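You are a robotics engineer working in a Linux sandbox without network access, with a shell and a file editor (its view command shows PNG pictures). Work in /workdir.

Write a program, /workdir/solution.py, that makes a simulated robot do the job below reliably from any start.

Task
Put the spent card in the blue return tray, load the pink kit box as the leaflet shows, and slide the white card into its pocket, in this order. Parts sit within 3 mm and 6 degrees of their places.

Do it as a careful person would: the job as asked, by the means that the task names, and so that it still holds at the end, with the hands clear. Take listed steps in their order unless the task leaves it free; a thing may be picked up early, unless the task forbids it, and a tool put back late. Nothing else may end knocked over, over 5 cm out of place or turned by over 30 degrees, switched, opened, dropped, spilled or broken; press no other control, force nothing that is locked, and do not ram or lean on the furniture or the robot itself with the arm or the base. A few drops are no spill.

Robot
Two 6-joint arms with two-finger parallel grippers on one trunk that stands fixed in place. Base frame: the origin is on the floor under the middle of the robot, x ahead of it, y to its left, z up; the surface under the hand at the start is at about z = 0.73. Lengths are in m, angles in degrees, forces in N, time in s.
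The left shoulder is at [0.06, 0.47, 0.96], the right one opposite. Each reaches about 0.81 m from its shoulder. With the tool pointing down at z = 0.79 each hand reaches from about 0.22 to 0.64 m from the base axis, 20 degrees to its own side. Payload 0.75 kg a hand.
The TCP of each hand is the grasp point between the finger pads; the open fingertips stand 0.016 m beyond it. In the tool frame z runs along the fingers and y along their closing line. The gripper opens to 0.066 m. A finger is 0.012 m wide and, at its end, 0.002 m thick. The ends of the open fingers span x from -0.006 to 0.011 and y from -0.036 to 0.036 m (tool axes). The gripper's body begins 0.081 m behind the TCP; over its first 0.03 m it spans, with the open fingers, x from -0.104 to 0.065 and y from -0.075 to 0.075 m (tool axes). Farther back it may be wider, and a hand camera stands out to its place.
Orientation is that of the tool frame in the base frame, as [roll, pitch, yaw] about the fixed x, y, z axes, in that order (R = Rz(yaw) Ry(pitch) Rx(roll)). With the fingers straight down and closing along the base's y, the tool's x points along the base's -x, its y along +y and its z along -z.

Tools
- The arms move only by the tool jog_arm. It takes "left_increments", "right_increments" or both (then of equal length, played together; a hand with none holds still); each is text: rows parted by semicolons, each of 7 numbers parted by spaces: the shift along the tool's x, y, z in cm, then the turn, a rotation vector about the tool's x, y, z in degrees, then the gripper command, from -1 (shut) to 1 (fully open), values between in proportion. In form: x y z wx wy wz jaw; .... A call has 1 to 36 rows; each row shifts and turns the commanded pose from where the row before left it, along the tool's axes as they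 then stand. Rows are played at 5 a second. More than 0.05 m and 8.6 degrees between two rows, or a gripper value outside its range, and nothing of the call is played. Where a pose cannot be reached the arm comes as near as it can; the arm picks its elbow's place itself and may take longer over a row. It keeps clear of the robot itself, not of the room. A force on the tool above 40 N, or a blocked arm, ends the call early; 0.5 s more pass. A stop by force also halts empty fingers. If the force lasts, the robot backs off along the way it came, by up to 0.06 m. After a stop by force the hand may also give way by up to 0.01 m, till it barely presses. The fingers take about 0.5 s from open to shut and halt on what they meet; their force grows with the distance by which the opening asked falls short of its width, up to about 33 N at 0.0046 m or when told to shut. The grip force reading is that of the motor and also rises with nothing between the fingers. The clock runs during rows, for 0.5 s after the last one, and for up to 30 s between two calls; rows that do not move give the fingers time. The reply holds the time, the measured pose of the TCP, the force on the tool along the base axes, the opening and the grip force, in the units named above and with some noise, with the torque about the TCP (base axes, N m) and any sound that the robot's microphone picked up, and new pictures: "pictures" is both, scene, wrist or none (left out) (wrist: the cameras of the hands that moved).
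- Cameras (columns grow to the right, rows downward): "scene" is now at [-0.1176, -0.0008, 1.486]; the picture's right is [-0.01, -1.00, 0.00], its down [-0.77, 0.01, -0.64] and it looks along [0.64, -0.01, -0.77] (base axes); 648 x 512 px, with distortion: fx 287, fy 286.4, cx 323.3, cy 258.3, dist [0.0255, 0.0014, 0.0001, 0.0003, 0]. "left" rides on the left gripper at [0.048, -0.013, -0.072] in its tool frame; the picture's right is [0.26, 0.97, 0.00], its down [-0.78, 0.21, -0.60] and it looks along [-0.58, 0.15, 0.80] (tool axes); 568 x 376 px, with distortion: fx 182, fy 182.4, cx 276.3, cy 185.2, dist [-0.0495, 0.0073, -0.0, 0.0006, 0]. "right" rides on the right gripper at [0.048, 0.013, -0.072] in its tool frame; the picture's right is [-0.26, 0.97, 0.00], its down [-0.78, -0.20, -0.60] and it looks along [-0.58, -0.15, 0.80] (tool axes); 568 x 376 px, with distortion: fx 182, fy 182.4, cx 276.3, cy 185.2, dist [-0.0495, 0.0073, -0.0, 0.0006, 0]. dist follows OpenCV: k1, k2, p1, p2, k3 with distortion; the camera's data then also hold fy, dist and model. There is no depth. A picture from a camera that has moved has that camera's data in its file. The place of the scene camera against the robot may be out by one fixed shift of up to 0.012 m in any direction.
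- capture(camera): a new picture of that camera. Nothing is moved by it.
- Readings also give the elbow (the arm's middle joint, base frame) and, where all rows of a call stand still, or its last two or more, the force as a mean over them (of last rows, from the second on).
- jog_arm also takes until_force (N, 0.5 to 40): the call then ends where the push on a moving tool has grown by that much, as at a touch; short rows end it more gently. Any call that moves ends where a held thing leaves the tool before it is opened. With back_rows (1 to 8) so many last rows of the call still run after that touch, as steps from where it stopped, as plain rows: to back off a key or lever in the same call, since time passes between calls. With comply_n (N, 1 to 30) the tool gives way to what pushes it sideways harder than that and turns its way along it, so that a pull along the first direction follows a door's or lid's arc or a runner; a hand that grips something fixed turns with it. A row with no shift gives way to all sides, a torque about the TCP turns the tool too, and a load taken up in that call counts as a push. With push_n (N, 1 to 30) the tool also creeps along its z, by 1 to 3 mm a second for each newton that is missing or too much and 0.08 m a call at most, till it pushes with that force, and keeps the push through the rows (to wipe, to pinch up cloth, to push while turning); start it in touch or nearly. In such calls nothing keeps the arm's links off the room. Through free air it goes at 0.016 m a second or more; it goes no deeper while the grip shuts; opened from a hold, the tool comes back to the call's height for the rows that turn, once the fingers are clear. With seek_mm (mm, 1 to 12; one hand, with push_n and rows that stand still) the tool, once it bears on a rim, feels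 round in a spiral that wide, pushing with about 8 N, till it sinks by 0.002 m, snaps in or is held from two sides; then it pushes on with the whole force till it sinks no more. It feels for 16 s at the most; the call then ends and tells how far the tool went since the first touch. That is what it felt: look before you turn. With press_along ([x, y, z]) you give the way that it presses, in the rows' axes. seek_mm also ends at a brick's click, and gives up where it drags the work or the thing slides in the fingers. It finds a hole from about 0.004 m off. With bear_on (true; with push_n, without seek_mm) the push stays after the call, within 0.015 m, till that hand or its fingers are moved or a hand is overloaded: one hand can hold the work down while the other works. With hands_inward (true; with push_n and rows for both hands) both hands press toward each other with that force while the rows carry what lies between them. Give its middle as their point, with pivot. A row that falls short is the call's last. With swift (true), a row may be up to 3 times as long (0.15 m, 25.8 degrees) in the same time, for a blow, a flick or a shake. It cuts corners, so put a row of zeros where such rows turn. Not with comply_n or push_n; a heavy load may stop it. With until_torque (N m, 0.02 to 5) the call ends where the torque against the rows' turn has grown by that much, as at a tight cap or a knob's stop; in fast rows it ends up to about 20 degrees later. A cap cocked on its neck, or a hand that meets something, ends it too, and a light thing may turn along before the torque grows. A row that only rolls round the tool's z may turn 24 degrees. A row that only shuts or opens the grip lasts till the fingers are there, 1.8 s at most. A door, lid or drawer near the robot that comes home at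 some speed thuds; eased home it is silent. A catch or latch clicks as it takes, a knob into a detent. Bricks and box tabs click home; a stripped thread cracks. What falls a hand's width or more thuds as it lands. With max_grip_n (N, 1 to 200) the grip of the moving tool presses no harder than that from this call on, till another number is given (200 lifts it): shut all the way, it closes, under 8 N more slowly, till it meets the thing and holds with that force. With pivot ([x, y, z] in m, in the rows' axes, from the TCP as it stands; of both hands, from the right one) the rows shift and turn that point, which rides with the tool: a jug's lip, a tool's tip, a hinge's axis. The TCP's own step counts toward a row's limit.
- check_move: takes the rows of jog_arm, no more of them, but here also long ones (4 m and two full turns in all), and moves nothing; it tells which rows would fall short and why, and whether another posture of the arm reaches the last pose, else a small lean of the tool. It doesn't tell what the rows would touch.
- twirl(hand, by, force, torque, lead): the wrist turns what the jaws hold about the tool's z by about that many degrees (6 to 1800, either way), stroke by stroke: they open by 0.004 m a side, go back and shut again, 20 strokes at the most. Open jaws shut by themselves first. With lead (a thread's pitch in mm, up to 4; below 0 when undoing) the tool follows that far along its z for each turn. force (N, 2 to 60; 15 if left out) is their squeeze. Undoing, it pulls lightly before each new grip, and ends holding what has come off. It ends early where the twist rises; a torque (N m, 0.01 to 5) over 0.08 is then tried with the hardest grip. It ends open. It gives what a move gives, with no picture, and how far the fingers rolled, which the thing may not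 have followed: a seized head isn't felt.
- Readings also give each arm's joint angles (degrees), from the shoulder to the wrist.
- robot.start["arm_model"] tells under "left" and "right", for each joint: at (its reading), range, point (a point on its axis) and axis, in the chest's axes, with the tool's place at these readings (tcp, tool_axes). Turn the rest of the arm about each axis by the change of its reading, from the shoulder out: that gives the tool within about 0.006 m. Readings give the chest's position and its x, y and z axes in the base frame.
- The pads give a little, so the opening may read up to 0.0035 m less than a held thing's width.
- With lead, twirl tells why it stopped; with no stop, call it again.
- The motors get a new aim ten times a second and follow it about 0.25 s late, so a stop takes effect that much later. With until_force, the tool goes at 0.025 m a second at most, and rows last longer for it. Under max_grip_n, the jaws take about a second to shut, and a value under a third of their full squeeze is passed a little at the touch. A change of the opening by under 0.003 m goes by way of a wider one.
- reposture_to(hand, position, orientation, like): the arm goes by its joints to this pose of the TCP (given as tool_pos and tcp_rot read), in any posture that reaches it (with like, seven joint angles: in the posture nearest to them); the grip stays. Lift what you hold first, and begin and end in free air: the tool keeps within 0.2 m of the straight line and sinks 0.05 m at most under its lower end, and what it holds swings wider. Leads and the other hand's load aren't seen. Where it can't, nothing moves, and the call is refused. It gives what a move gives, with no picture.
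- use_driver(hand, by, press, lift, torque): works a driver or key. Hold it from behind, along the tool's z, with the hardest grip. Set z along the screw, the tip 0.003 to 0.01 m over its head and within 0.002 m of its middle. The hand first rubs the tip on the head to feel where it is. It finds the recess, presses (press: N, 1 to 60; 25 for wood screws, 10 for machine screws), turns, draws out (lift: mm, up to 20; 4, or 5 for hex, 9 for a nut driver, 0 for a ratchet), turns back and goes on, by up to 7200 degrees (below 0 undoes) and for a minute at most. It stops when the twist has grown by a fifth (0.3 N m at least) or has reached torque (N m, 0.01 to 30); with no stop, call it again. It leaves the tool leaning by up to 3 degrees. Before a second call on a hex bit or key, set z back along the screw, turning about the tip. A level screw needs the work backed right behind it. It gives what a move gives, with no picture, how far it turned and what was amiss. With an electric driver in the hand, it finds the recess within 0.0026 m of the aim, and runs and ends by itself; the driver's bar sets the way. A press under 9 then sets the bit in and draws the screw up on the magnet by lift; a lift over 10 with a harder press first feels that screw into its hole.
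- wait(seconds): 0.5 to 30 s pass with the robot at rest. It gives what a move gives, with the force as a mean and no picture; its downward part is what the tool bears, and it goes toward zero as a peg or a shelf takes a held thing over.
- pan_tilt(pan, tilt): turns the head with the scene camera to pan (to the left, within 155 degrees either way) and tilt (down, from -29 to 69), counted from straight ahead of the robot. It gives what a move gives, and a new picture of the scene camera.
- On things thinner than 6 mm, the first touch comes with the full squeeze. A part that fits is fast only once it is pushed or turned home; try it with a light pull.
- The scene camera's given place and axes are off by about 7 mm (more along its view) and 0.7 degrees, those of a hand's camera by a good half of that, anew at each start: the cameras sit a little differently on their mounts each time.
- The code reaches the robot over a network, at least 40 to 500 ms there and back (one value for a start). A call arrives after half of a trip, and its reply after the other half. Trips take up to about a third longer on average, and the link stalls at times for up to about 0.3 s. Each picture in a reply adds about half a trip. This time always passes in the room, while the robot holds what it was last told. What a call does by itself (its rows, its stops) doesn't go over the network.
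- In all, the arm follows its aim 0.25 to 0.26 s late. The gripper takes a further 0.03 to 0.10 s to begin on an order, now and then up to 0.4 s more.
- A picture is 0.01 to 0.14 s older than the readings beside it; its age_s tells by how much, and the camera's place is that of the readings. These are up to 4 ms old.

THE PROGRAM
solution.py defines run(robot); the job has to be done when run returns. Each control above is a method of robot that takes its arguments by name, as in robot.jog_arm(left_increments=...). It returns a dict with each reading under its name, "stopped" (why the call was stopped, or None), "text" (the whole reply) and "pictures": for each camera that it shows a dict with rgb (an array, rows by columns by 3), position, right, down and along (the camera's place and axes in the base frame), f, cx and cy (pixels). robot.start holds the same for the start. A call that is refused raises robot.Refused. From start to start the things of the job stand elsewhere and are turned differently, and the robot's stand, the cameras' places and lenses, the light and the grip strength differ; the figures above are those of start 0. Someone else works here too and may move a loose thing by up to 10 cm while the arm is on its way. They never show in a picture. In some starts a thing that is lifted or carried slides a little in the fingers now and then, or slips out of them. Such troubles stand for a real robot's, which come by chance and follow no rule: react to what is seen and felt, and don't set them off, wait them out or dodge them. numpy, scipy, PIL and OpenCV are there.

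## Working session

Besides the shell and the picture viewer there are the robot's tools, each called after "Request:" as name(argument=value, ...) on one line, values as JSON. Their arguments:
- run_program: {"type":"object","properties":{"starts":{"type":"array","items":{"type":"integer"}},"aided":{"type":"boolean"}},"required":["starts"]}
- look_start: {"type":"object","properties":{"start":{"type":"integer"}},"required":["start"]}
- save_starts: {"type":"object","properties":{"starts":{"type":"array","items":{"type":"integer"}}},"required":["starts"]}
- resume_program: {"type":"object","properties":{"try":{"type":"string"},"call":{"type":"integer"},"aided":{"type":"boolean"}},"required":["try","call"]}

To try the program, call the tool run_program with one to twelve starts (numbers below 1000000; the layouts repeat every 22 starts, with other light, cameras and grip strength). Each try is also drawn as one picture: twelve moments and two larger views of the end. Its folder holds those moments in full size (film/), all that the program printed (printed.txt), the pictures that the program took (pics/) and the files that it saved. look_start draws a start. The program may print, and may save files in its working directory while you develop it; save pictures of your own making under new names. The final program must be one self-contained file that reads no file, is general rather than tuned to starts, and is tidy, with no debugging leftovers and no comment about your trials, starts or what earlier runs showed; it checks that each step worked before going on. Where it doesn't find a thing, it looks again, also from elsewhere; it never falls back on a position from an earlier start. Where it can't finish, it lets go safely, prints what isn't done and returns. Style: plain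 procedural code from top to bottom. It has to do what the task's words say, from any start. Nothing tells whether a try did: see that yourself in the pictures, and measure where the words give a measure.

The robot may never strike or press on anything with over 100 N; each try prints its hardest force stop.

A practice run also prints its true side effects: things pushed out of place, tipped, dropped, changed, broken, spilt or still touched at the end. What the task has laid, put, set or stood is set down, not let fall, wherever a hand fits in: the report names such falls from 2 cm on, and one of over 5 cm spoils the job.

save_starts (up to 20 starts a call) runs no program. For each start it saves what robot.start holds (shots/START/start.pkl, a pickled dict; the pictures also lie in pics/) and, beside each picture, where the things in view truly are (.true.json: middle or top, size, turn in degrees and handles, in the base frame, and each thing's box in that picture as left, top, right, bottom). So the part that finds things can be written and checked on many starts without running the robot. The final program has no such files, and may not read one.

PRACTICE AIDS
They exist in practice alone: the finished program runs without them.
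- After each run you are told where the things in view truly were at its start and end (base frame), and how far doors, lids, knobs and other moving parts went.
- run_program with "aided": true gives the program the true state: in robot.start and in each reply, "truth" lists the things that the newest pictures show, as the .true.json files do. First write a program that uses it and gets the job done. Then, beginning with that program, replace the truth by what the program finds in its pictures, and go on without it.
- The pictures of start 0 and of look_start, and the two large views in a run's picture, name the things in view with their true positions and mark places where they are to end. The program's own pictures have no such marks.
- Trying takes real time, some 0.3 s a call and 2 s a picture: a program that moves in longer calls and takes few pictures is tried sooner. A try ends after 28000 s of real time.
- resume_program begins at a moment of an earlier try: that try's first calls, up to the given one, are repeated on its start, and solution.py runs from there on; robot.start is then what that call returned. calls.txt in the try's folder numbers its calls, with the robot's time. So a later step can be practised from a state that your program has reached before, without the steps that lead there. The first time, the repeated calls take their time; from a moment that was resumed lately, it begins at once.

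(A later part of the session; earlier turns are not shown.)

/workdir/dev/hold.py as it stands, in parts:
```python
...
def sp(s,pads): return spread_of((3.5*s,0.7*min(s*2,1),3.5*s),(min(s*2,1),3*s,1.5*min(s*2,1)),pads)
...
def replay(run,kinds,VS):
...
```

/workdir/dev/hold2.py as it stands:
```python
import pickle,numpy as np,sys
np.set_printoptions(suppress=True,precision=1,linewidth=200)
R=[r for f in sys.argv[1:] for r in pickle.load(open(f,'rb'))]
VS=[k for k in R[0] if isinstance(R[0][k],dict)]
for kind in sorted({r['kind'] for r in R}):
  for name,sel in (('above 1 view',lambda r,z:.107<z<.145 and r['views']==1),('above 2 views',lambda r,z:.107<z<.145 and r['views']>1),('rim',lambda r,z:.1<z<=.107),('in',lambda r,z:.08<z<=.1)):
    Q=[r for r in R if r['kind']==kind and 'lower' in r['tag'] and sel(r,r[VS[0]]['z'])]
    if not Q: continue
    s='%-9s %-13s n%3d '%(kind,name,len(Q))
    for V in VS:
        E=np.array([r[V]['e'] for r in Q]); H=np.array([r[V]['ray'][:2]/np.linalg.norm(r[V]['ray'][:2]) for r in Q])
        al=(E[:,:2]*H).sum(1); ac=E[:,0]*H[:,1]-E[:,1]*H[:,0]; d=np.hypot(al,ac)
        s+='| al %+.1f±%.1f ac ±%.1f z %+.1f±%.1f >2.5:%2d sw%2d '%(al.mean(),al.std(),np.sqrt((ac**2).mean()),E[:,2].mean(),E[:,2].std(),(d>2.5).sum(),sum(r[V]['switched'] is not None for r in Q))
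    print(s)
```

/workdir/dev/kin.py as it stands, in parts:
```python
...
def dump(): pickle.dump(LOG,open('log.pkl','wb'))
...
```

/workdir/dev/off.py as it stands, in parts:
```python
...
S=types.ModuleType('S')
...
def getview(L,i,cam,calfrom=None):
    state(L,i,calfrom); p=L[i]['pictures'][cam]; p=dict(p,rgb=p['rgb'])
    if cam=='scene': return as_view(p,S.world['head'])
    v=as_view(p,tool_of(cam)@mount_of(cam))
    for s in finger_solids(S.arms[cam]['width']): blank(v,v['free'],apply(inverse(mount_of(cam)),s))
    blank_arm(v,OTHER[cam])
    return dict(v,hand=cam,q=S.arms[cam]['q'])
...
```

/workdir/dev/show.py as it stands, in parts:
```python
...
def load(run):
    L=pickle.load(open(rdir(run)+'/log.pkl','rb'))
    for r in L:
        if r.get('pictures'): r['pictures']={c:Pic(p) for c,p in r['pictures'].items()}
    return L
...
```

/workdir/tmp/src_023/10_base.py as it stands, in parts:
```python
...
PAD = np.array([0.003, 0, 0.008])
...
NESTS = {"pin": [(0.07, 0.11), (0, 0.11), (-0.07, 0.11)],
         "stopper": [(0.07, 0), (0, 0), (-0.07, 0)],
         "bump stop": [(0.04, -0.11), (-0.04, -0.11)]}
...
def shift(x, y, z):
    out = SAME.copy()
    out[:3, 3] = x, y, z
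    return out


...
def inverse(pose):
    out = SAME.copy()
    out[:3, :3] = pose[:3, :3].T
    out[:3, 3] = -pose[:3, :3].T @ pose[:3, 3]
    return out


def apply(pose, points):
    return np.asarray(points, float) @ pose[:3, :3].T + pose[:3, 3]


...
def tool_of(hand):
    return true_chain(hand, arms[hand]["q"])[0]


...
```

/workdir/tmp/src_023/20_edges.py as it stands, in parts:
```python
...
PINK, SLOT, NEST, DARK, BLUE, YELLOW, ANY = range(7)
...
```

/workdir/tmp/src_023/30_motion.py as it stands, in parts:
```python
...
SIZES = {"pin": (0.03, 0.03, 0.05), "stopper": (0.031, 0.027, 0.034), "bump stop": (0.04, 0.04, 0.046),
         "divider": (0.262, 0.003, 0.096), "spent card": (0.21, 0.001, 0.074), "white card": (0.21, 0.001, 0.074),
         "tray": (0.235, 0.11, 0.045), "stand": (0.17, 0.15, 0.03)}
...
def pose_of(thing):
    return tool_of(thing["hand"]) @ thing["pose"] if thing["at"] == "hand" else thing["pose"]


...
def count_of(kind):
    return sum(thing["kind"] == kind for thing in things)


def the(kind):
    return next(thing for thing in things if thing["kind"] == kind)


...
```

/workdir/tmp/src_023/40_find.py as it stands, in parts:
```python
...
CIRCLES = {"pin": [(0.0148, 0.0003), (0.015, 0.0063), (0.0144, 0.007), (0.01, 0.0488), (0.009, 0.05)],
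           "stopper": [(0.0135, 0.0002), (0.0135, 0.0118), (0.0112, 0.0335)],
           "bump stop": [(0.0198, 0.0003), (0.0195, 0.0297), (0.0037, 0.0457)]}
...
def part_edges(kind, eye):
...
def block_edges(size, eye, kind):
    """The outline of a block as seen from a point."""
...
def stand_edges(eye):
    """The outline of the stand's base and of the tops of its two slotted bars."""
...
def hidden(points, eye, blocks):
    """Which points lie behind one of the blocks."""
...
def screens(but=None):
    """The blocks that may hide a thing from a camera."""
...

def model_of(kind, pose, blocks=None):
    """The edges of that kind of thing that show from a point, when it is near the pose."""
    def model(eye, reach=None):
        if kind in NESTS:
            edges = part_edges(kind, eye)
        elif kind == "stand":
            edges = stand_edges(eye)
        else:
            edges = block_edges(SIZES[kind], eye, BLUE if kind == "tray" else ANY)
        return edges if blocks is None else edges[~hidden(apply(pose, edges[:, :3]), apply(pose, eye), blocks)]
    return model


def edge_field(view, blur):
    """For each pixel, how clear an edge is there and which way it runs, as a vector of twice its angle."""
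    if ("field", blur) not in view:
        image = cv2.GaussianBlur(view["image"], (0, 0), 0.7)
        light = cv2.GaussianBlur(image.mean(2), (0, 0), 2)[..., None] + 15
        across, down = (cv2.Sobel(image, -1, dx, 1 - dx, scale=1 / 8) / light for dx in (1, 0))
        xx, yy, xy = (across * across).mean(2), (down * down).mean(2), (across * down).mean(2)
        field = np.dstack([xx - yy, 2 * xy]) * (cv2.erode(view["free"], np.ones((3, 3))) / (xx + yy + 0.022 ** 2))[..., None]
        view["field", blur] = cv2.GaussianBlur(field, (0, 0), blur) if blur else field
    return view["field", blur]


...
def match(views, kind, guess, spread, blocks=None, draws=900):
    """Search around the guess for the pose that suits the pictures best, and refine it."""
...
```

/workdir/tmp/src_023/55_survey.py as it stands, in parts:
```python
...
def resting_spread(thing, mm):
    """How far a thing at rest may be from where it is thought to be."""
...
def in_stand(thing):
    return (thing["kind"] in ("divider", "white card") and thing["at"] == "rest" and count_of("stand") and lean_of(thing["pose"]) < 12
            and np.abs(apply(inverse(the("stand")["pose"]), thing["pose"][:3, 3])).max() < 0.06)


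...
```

View /workdir/tmp/a.png

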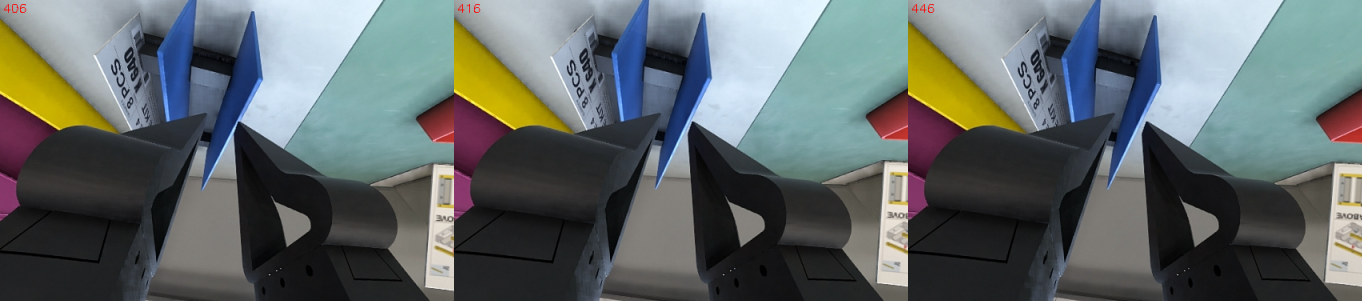

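```bash
cd /workdir && python3 - <<'EOF'
p='src/40_find.py'; s=open(p).read()
old=s[s.index('def model_of('):s.index('def edge_field(')]
new='''def model_of(kind, pose, blocks=None):
    """The edges of that kind of thing that show from a point, when it is near the pose. The plates count with their stand."""
    def model(eye, reach=None):
        if kind in NESTS:
            edges = part_edges(kind, eye)
        elif kind == "stand":
            edges = stand_edges(eye)
        else:
            edges = block_edges(SIZES[kind], eye, BLUE if kind == "tray" else ANY)
        if blocks is not None:
            edges = edges[~hidden(apply(pose, edges[:, :3]), apply(pose, eye), blocks)]
        for plate in (thing for thing in things if kind == "stand" and in_stand(thing)):
            slot = apply(inverse(the("stand")["pose"]), plate["pose"][:3, 3])
            outline = model_of(plate["kind"], pose @ shift(*slot), screens(plate))(eye - slot)
            edges = np.vstack([edges, outline + np.r_[slot, np.zeros(7)]])
        return edges
    return model


'''
open(p,'w').write(s.replace(old,new))
EOF
cat > dev/ev5.py <<'EOF'
import sys,os,time; sys.path.insert(0,'/workdir/dev')
from off import *
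S.dbg=lambda *a:None
for run in sys.argv[1:]:
    L=load(run); T0=L[0]['truth']; c=[t for t in T0 if t['name']=='spent card'][0]; B=np.array(c['centre'])*[1,1,0]+[.152,0,.73]
    out=[]; views=[]; last=-9
    for i,r in enumerate(L):
        if r['call']!='capture' or not ('look<close_in' in r['tag'] or 'check_hold<take<' in r['tag']): continue
        cam=list(r['pictures'])[0]
        if cam!='left': continue
        v=getview(L,i,cam,i)
        if not count_of('stand') or np.linalg.norm(tool_of('left')[:2,3]-the('stand')['pose'][:2,3])>.17: continue
        second='close_in' in r['tag'] and i-last==2 and len(views)==1 and np.linalg.norm(views[0]['pose'][:3,3]-v['pose'][:3,3])>.012
        views=views+[v] if second else [v]; last=i; mm=2 if second else 6 if 'close_in' in r['tag'] else 4
        st=the('stand'); s=''
        tr=[t for t in r['truth'] if t['name']=='slotted stand'] or [sorted([t for t in T0 if t['name']=='divider'],key=lambda t:t['centre'][1])[0]]
        keep=S.in_stand
        for comp in (0,1):
            S.in_stand=keep if comp else (lambda t:False)
            f=match(views,'stand',st['pose'],resting_spread(st,mm),screens(st)); e=(f['pose'][:3,3]-(np.array(tr[0]['centre'])-B))[:2]@st['pose'][:2,:2]*1e3
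            s+=' %+.0f,%+.0f/%.2f'%(*e,f['clear'])
        S.in_stand=keep; out.append('%d(%d)%s'%(i,mm,s))
    print(run,' | '.join(out),flush=True)
EOF
export OPENBLAS_NUM_THREADS=1; (python3 dev/ev5.py 25.111 25.116 25.118 25.119 25.124 > tmp/e1.txt 2>&1 & python3 dev/ev5.py 23.90 23.91 23.98 23.101 23.106 23.107 > tmp/e2.txt 2>&1; wait); cat tmp/e1.txt tmp/e2.txt
```

```text
25.111 400(6) -9,-2/0.61 -9,-2/0.77 | 402(2) -8,-2/0.39 -9,-3/0.68 | 404(6) -8,-2/0.68 -9,-3/0.79 | 406(2) -8,-2/0.39 -9,-3/0.69 | 414(6) -10,-10/0.78 -9,-2/0.78 | 416(2) -8,-2/0.38 -9,-3/0.70 | 424(6) -10,-11/0.73 -8,-2/0.77 | 426(2) -8,-2/0.40 -9,-3/0.70 | 434(6) -9,-2/0.63 -9,-2/0.78 | 436(2) -8,-3/0.36 -9,-3/0.69 | 444(6) -10,-9/0.74 -9,-3/0.76 | 446(2) -9,-2/0.40 -9,-3/0.69 | 451(4) -8,-2/0.62 -9,-3/0.72 | 494(6) -5,-1/0.74 -5,-2/0.83 | 496(6) -5,-1/0.79 -5,-1/0.86 | 501(4) -2,+0/0.87 -5,-1/0.88 | 544(6) -7,-2/0.79 -7,-2/0.80 | 546(6) -7,-2/0.84 -7,-2/0.84 | 550(4) -7,-2/0.87 -7,-2/0.87
25.116 422(6) -1,-2/0.72 -1,-0/0.84 | 424(2) +0,-2/0.74 -1,-0/0.85 | 428(4) +0,-1/0.62 -1,-1/0.74 | 495(6) +1,-8/0.72 -0,+0/0.80 | 497(6) +1,+1/0.71 -1,+0/0.81 | 501(4) +0,+1/0.78 +0,-1/0.78 | 546(6) +2,+1/0.71 +2,-0/0.73 | 548(6) +2,+1/0.71 +2,-0/0.74 | 552(4) +2,+1/0.74 +2,+1/0.74
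25.118 346(6) -0,-5/0.55 -0,+1/0.73 | 348(2) +1,+1/0.51 -0,+1/0.69 | 353(4) +2,+1/0.54 +1,+1/0.67 | 415(6) +4,+4/0.88 -0,+2/0.87 | 417(2) +4,+4/0.84 +2,+3/0.82 | 421(4) +3,+4/0.64 +4,-1/0.79 | 478(6) -3,+1/0.67 -2,-1/0.67 | 480(6) -2,+1/0.72 -2,-0/0.78 | 484(4) -3,+1/0.69 -3,+1/0.69
25.119 475(6) +1,-3/0.53 +0,-3/0.73 | 477(2) +1,-3/0.65 +0,-3/0.81 | 482(4) +1,-1/0.70 +0,-3/0.77 | 529(6) -0,-1/0.82 -0,-1/0.87 | 531(6) -0,-1/0.79 -0,-0/0.87 | 535(4) -0,-1/0.84 +0,-1/0.89 | 588(6) -2,-2/0.86 -2,-2/0.78 | 590(6) -2,-2/0.88 -2,-2/0.83 | 594(4) -3,-2/0.84 -3,-2/0.84
25.124 316(6) -3,-1/0.76 -4,-1/0.82 | 318(2) -3,-1/0.75 -4,-1/0.81 | 322(4) -3,-1/0.84 -4,+0/0.83 | 405(6) -5,+0/0.86 -5,+0/0.88 | 407(6) -4,+0/0.84 -5,+0/0.89 | 412(4) -5,+0/0.92 -5,+0/0.92 | 455(6) -4,-1/0.73 -4,-1/0.77 | 457(6) -4,-1/0.74 -4,-1/0.78 | 461(4) -4,-1/0.79 -4,-1/0.79
23.90 376(6) -2,-2/0.69 -3,-2/0.83 | 378(6) -2,-1/0.69 -3,-2/0.82 | 382(4) -2,-2/0.69 -3,-3/0.76 | 523(6) +1,-5/0.74 +1,-4/0.70 | 525(2) +1,-5/0.64 +1,-4/0.68 | 529(4) +0,-8/0.73 +0,-3/0.74 | 569(6) +1,-4/0.70 +1,-4/0.74 | 571(6) +1,-4/0.70 +1,-4/0.76 | 575(4) +1,-4/0.74 +1,-4/0.74
23.91 377(6) +0,-2/0.67 -0,-1/0.83 | 379(2) +1,-2/0.62 -0,-1/0.82 | 384(4) +1,-3/0.70 -0,-2/0.81 | 441(6) -3,+2/0.78 -3,-4/0.87 | 443(6) -3,+1/0.77 -6,-1/0.85 | 448(4) -4,+1/0.82 -4,-2/0.81 | 489(6) -3,-3/0.90 -3,-3/0.89 | 491(6) -3,-3/0.85 -3,-3/0.84 | 496(4) -3,-3/0.82 -3,-3/0.82
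23.98 434(6) -6,-3/0.65 -6,-2/0.80 | 436(2) -5,-3/0.72 -6,-2/0.80 | 440(4) -5,-4/0.69 -7,-2/0.76 | 510(6) -6,-2/0.61 -6,-4/0.79 | 512(2) -6,-2/0.62 -6,-4/0.73 | 516(4) -6,-2/0.68 -6,-4/0.66 | 558(6) -2,-3/0.81 -2,-3/0.81 | 560(6) -2,-3/0.82 -2,-3/0.82 | 564(4) -2,-3/0.84 -2,-3/0.84
23.101 382(6) -4,-3/0.58 -4,-2/0.78 | 384(2) -3,-3/0.53 -4,-3/0.76 | 388(4) -3,-4/0.60 -4,-3/0.69 | 461(6) -2,-6/0.72 -2,-4/0.75 | 463(6) -2,-2/0.62 -3,-3/0.75 | 467(4) -2,-2/0.61 -2,-4/0.75 | 505(6) -3,-3/0.74 -3,-3/0.71 | 507(2) -4,-3/0.74 -4,-3/0.71 | 511(4) -4,-3/0.72 -4,-3/0.72
23.106 366(6) -0,-1/0.72 -2,-0/0.84 | 368(2) +0,-1/0.70 -2,-0/0.83 | 372(4) -1,-1/0.72 -1,-1/0.86 | 412(6) -0,-3/0.85 -1,-3/0.82 | 414(2) -0,-3/0.86 -1,-3/0.82 | 418(4) -1,-2/0.81 +0,-3/0.85 | 459(6) -1,-1/0.78 -1,-1/0.81 | 461(2) -1,-1/0.76 -1,-1/0.81 | 466(4) -1,-2/0.78 -1,-2/0.78
23.107 433(6) -1,-3/0.59 -1,-3/0.80 | 435(6) -2,-3/0.67 -3,-3/0.84 | 440(4) -1,-6/0.57 -0,-4/0.72 | 507(6) -4,-2/0.73 -4,-1/0.84 | 509(2) -4,-1/0.76 -4,-1/0.85 | 513(4) -2,-1/0.51 -2,-1/0.82 | 555(6) -1,-3/0.64 -0,-3/0.69 | 557(6) -1,-3/0.64 -1,-3/0.70 | 562(4) -1,-3/0.72 -1,-3/0.72
```

```bash
cd /workdir && cat > dev/hold3.py <<'EOF'
import sys; sys.path.insert(0,'/workdir/dev')
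import hold; from hold import *
C0=list(S.CIRCLES['pin'])
def step(views,thing,first,V):
    pads=inverse(thing['pose'])@shift(*PAD); P=pose_of(thing); scr=screens(thing)
    name,s,margin=V
    S.CIRCLES['pin']=C0[1:] if 'nb' in name else C0
    m=lambda s:match(views,thing['kind'],P,sp(s,pads),scr)
    if 'grasp' in name: return dict(clear=0,pose=P)
    if first: f=m(1 if 'soft' not in name else .4)
    elif 'frozen' in name: return dict(clear=0,pose=P)
    else:
        f=m(s)
        if margin:
            g=m(1); f['other']=g['clear']
            if g['clear']>f['clear']+margin: f=dict(g,switched=f['clear'])
    if f['clear']>.3: thing['pose']=inverse(tool_of(thing['hand']))@f['pose']
    return f
hold.step=step
VS=[('old',1,0),('nb',1,0),('nb',.2,.1),('nb frozen',1,0),('grasp',1,0)]; R=[]
for run in sys.argv[2:]: R+=replay(run,['pin'],VS)
pickle.dump(R,open(sys.argv[1],'wb'))
EOF
export OPENBLAS_NUM_THREADS=1; time (timeout 560 python3 dev/hold3.py tmp/h1.pkl 25.111 25.116 25.118 25.119 25.124 21.66 21.68 21.69 & timeout 560 python3 dev/hold3.py tmp/h2.pkl 23.90 23.91 23.98 23.101 23.106 23.107 21.71 21.74 21.76 21.82; wait); python3 dev/hold2.py tmp/h1.pkl tmp/h2.pkl | sed 's/|/\n     |/g'
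```

```text
pin       above 1 view  n159 
     | al +0.7±1.5 ac ±0.9 z +0.8±1.1 >2.5:20 sw 0 
     | al +1.4±1.6 ac ±1.0 z +0.6±1.2 >2.5:29 sw 0 
     | al +1.7±1.6 ac ±1.0 z +0.5±1.1 >2.5:38 sw 5 
     | al +2.1±1.6 ac ±1.0 z +0.6±1.5 >2.5:56 sw 0 
     | al +1.4±2.1 ac ±1.1 z +0.1±2.0 >2.5:47 sw 0 
pin       above 2 views n 30 
     | al +0.3±1.4 ac ±0.6 z +1.0±0.7 >2.5: 2 sw 0 
     | al +0.6±1.4 ac ±0.6 z +1.0±1.0 >2.5: 4 sw 0 
     | al +1.1±1.5 ac ±0.6 z +0.9±1.2 >2.5: 5 sw 0 
     | al +2.5±1.7 ac ±0.7 z +0.1±1.3 >2.5:16 sw 0 
     | al +2.3±1.9 ac ±0.9 z -1.6±2.0 >2.5:17 sw 0 
pin       rim           n 59 
     | al +0.2±1.1 ac ±1.0 z +0.6±0.8 >2.5: 7 sw 0 
     | al +0.6±1.3 ac ±1.0 z +0.5±0.9 >2.5: 7 sw 0 
     | al +1.1±1.5 ac ±1.0 z +0.3±0.9 >2.5:10 sw 1 
     | al +1.9±1.6 ac ±1.0 z +0.3±1.4 >2.5:18 sw 0 
     | al +1.4±1.9 ac ±1.2 z -0.6±2.2 >2.5:23 sw 0 
pin       in            n 58 
     | al +0.3±1.9 ac ±1.0 z +0.5±1.2 >2.5: 8 sw 0 
     | al +0.7±2.0 ac ±1.0 z +0.3±1.3 >2.5: 8 sw 0 
     | al +1.1±1.7 ac ±1.0 z +0.4±1.3 >2.5: 9 sw 2 
     | al +2.0±2.1 ac ±1.0 z +0.1±1.4 >2.5:23 sw 0 
     | al +1.4±2.5 ac ±1.2 z -0.5±2.0 >2.5:20 sw 0 
real	1m23.156s
user	2m37.908s
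sys	0m1.386s
```

```bash
cd /workdir && ls && wc -l src/*.py && cat build.sh && cat src/10_base.py
```

```text
__pycache__
build.sh
dev
montage.py
p.sh
pics
pr.sh
runs
sb.sh
shots
solution.py
src
start0
tmp
   256 src/10_base.py
   383 src/20_edges.py
   459 src/30_motion.py
   153 src/40_find.py
   201 src/50_grasps.py
   307 src/55_survey.py
   276 src/60_steps.py
   121 src/70_run.py
  2156 total
#!/bin/bash
# build.sh            -> final program;  build.sh dev [experiment] -> with logging harness
cd /workdir
if [ "$1" = dev ]; then cat src/*.py $2 dev/harness.py | sed 's/#DBG //' > solution.py; else cat src/*.py | grep -v '#DBG ' > solution.py; fi
python3 -m py_compile solution.py && wc -l solution.py; date
"""Swap the card of the kit box and load the box as its leaflet shows.

Places are 4 x 4 poses in the box's frame: the origin is on the table under the middle of the box,
x points away from the robot, y to the left, z up. Both arms are calibrated against the box with
their own cameras, and every later picture of the box refines that.
"""
import itertools
import math

import cv2
import numpy as np
from scipy.ndimage import gaussian_filter1d
from scipy.sparse.csgraph import dijkstra

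DEG = np.pi / 180
SAME = np.eye(4)
HANDS = ("right", "left")
SIDE = {"left": 1, "right": -1}
OTHER = {"left": "right", "right": "left"}

# The arms.
UPPER_ARM = np.array([0.05955, 0, 0.3])
FOREARM, HAND, REACH = 0.3, 0.1997, 0.603
JOINT_LOW = np.array([-130, -80, 12, -168, 8, -170]) * DEG
JOINT_HIGH = np.array([130, 69.5, 165, 168, 122, 170]) * DEG
OPEN = 0.066
PAD = np.array([0.003, 0, 0.008])

# The box.
RIM, FOAM, SLOT_FLOOR = 0.187, 0.1056, 0.074
POCKET = (-0.152, 0, 0.14)
OUTER, RIM_INNER, INNER = (0.1486, 0.198), (0.1364, 0.182), (0.1328, 0.173)
SLOTS = (0.055, -0.055)
NESTS = {"pin": [(0.07, 0.11), (0, 0.11), (-0.07, 0.11)],
         "stopper": [(0.07, 0), (0, 0), (-0.07, 0)],
         "bump stop": [(0.04, -0.11), (-0.04, -0.11)]}
NEST_FLOOR = {"pin": 0.094, "stopper": 0.097, "bump stop": 0.094}
NEST_RADIUS = {"pin": 0.0158, "stopper": 0.0149, "bump stop": 0.0209}

world = {}
arms = {}
things = []
DICE = np.random.default_rng(0)


class Trouble(Exception):
    """A step did not work."""


class DeadEnd(Exception):
    """The job cannot be finished."""


def attempt(step, *arguments):
    """Do a step and tell whether it worked; if not, say why."""
    try:
        step(*arguments)
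    except (Trouble, world["robot"].Refused) as trouble:
        print(f"Setback: {trouble}.")
        world["troubles"].append(str(trouble))
        return False
    return True


# ---------------------------------------------------------------- poses and kinematics

def turn(axis, degrees):
    i, j = {"x": (1, 2), "y": (2, 0), "z": (0, 1)}[axis]
    out = SAME.copy()
    out[i, i] = out[j, j] = math.cos(degrees * DEG)
    out[j, i] = math.sin(degrees * DEG)
    out[i, j] = -out[j, i]
    return out


def shift(x, y, z):
    out = SAME.copy()
    out[:3, 3] = x, y, z
    return out


def twist(v):
    """The pose of a shift and a rotation vector."""
    out = shift(*v[:3])
    out[:3, :3] = cv2.Rodrigues(np.array(v[3:], float))[0]
    return out


def untwist(pose):
    return np.r_[pose[:3, 3], cv2.Rodrigues(np.ascontiguousarray(pose[:3, :3]))[0].ravel()]


def inverse(pose):
    out = SAME.copy()
    out[:3, :3] = pose[:3, :3].T
    out[:3, 3] = -pose[:3, :3].T @ pose[:3, 3]
    return out


def apply(pose, points):
    return np.asarray(points, float) @ pose[:3, :3].T + pose[:3, 3]


def unit(v):
    return v / (np.linalg.norm(v, axis=-1, keepdims=True) + 1e-12)


def yaw_of(pose):
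    return np.arctan2(pose[1, 0], pose[0, 0]) / DEG


def lean_of(pose):
    return np.arccos(np.clip(pose[2, 2], -1, 1)) / DEG


def angle_between(a, b):
    return np.linalg.norm(untwist(inverse(a) @ b)[3:]) / DEG


def pointing(heading, tilt):
    """The tool pointing down, then tilted forward along the heading."""
    return turn("z", heading) @ turn("y", 180 - tilt)


def blend(a, b, share):
    out = a @ twist(np.r_[0, 0, 0, untwist(inverse(a) @ b)[3:] * share])
    out[:3, 3] = a[:3, 3] + share * (b[:3, 3] - a[:3, 3])
    return out


def chain(hand, q, root=SAME):
    """The tool's pose and the frames of the six joints at the angles q."""
    a = np.asarray(q) / DEG
    waist = root @ shift(*arms[hand]["shoulder"]) @ turn("z", a[0])
    upper = waist @ turn("y", a[1])
    elbow = upper @ shift(*UPPER_ARM) @ turn("y", a[2] - 90)
    fore = elbow @ shift(FOREARM, 0, 0) @ turn("x", a[3])
    wrist = fore @ turn("y", a[4])
    roll = wrist @ turn("x", a[5])
    return roll @ shift(HAND, 0, 0) @ turn("y", 90), (waist, upper, elbow, fore, wrist, roll)


def joint_twists(frames, about):
    """How each joint shifts the point `about` and turns it, as columns."""
    axes = np.array([f[:3, k] for f, k in zip(frames, (2, 1, 1, 0, 1, 0))])
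    return np.vstack([np.cross(axes, about - np.array([f[:3, 3] for f in frames])).T, axes.T])


def solve_joints(hand, poses):
    """The joint angles of tool poses in the robot's frame; not numbers beyond the arm's reach."""
    x, y, z = np.moveaxis(poses[..., :3, 3] - HAND * poses[..., :3, 2] - arms[hand]["shoulder"], -1, 0)
    upper, crook = np.linalg.norm(UPPER_ARM), np.arctan2(UPPER_ARM[0], UPPER_ARM[2])
    cos_bend = (x * x + y * y + z * z - upper ** 2 - FOREARM ** 2) / (2 * upper * FOREARM)
    bend, waist = np.arccos(np.where(np.abs(cos_bend) <= 1, cos_bend, np.nan)), np.arctan2(y, x)
    lift = np.arctan2(np.hypot(x, y), z) - crook - np.arctan2(FOREARM * np.sin(bend), upper + FOREARM * cos_bend)
    ahead, aside, up = np.moveaxis(poses[..., :3, :3], (-2, -1), (0, 1))
    ahead, aside = ahead * np.cos(waist) + aside * np.sin(waist), aside * np.cos(waist) - ahead * np.sin(waist)
    c, s = np.cos(lift + bend + crook), np.sin(lift + bend + crook)
    ahead, up = ahead * s + up * c, up * s - ahead * c
    return np.stack([waist, lift, bend + crook, np.arctan2(aside[2], -up[2]), np.arccos(np.clip(ahead[2], -1, 1)),
                     np.arctan2(ahead[1], -ahead[0])], -1)


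def root_of(hand):
    return shift(*arms[hand]["cal"][:3]) @ world["base"]


def joint_errors(hand, q):
    cal = arms[hand]["cal"]
    return cal[3:9] + cal[9:15] * np.sin(q) + cal[15:21] * np.cos(q)


def true_chain(hand, q):
    return chain(hand, q + joint_errors(hand, q), root_of(hand))


def tool_of(hand):
    return true_chain(hand, arms[hand]["q"])[0]


def mount_of(hand):
    return twist(arms[hand]["cal"][21:]) @ arms[hand]["mount"]


def postures(hand, poses):
    """The joint readings at which the tool truly is at these poses, and whether they are within the joints' ranges."""
    true = solve_joints(hand, inverse(root_of(hand)) @ poses)
    q = true - joint_errors(hand, true - joint_errors(hand, true))
    return q, ((q > JOINT_LOW) & (q < JOINT_HIGH)).all(-1)


def joints_for(hand, pose):
    q, reached = postures(hand, pose)
    return q if reached else None


def to_wrist(hand, pose):
    return pose[:3, 3] - HAND * pose[:3, 2] - apply(root_of(hand), arms[hand]["shoulder"])


def within_reach(hand, pose, reach=REACH):
    """The pose, drawn in toward the shoulder if the arm is too short for it."""
    w = to_wrist(hand, pose)
    excess = np.hypot(w[0], w[1]) - np.sqrt(max(reach ** 2 - w[2] ** 2, 0))
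    return shift(*(-max(excess, 0) * unit(w[:2])), 0) @ pose


def heading_to(hand, point):
    w = np.asarray(point[:2]) - apply(root_of(hand), arms[hand]["shoulder"])[:2]
    return np.arctan2(w[1], w[0]) / DEG


# ---------------------------------------------------------------- readings

def read_pose(reply, hand):
    roll, pitch, yaw = reply[hand + "_tcp_rot"]
    return shift(*reply[hand + "_tool_pos"]) @ turn("z", yaw) @ turn("y", pitch) @ turn("x", roll)


def note(reply):
    """Keep a reply's readings. The tool's position is read finer than the joints, so it refines them."""
    for hand in HANDS:
        if hand + "_joint angles" not in reply:
            continue
        q = np.array(reply[hand + "_joint angles"])[[0, 1, 3, 4, 5, 6]] * DEG
        q[[0, 3, 5]] *= -SIDE[hand]
        tool, frames = chain(hand, q)
        jac = joint_twists(frames, tool[:3, 3])[:3]
        miss = np.array(reply[hand + "_tool_pos"]) - tool[:3, 3]
        arms[hand]["q"] = q + jac.T @ np.linalg.solve(jac @ jac.T + 0.03 * np.eye(3), miss)
        arms[hand].update(width=reply[hand + "_grip_width"], joints=list(reply[hand + "_joint angles"]))
    return reply


def camera_pose(picture):
    u, _, v = np.linalg.svd(np.column_stack([picture["right"], picture["down"], picture["along"]]))
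    out = shift(*picture["position"])
    out[:3, :3] = u @ v
    return out


def begin(robot):
    start = robot.start
    world.clear()
    world.update(robot=robot, base=np.eye(4), unseen=0.105, setbacks=0, troubles=[])
    things.clear()
    for hand in HANDS:
        pose = read_pose(start, hand)
        picture = robot.capture(camera=hand)["pictures"][hand]
        arms[hand] = dict(shoulder=np.array([0.06, 0.47 * SIDE[hand], 0.96]), command=pose, jaw=1.0,
                          mount=inverse(pose) @ camera_pose(picture), cal=np.zeros(27), prior=np.zeros(27),
                          doubt=np.diag(CAL_SPREAD ** 2), sights=[], settled=False, held=None, lag=np.zeros((2, 6)),
                          unsure=True)
    note(start)
```

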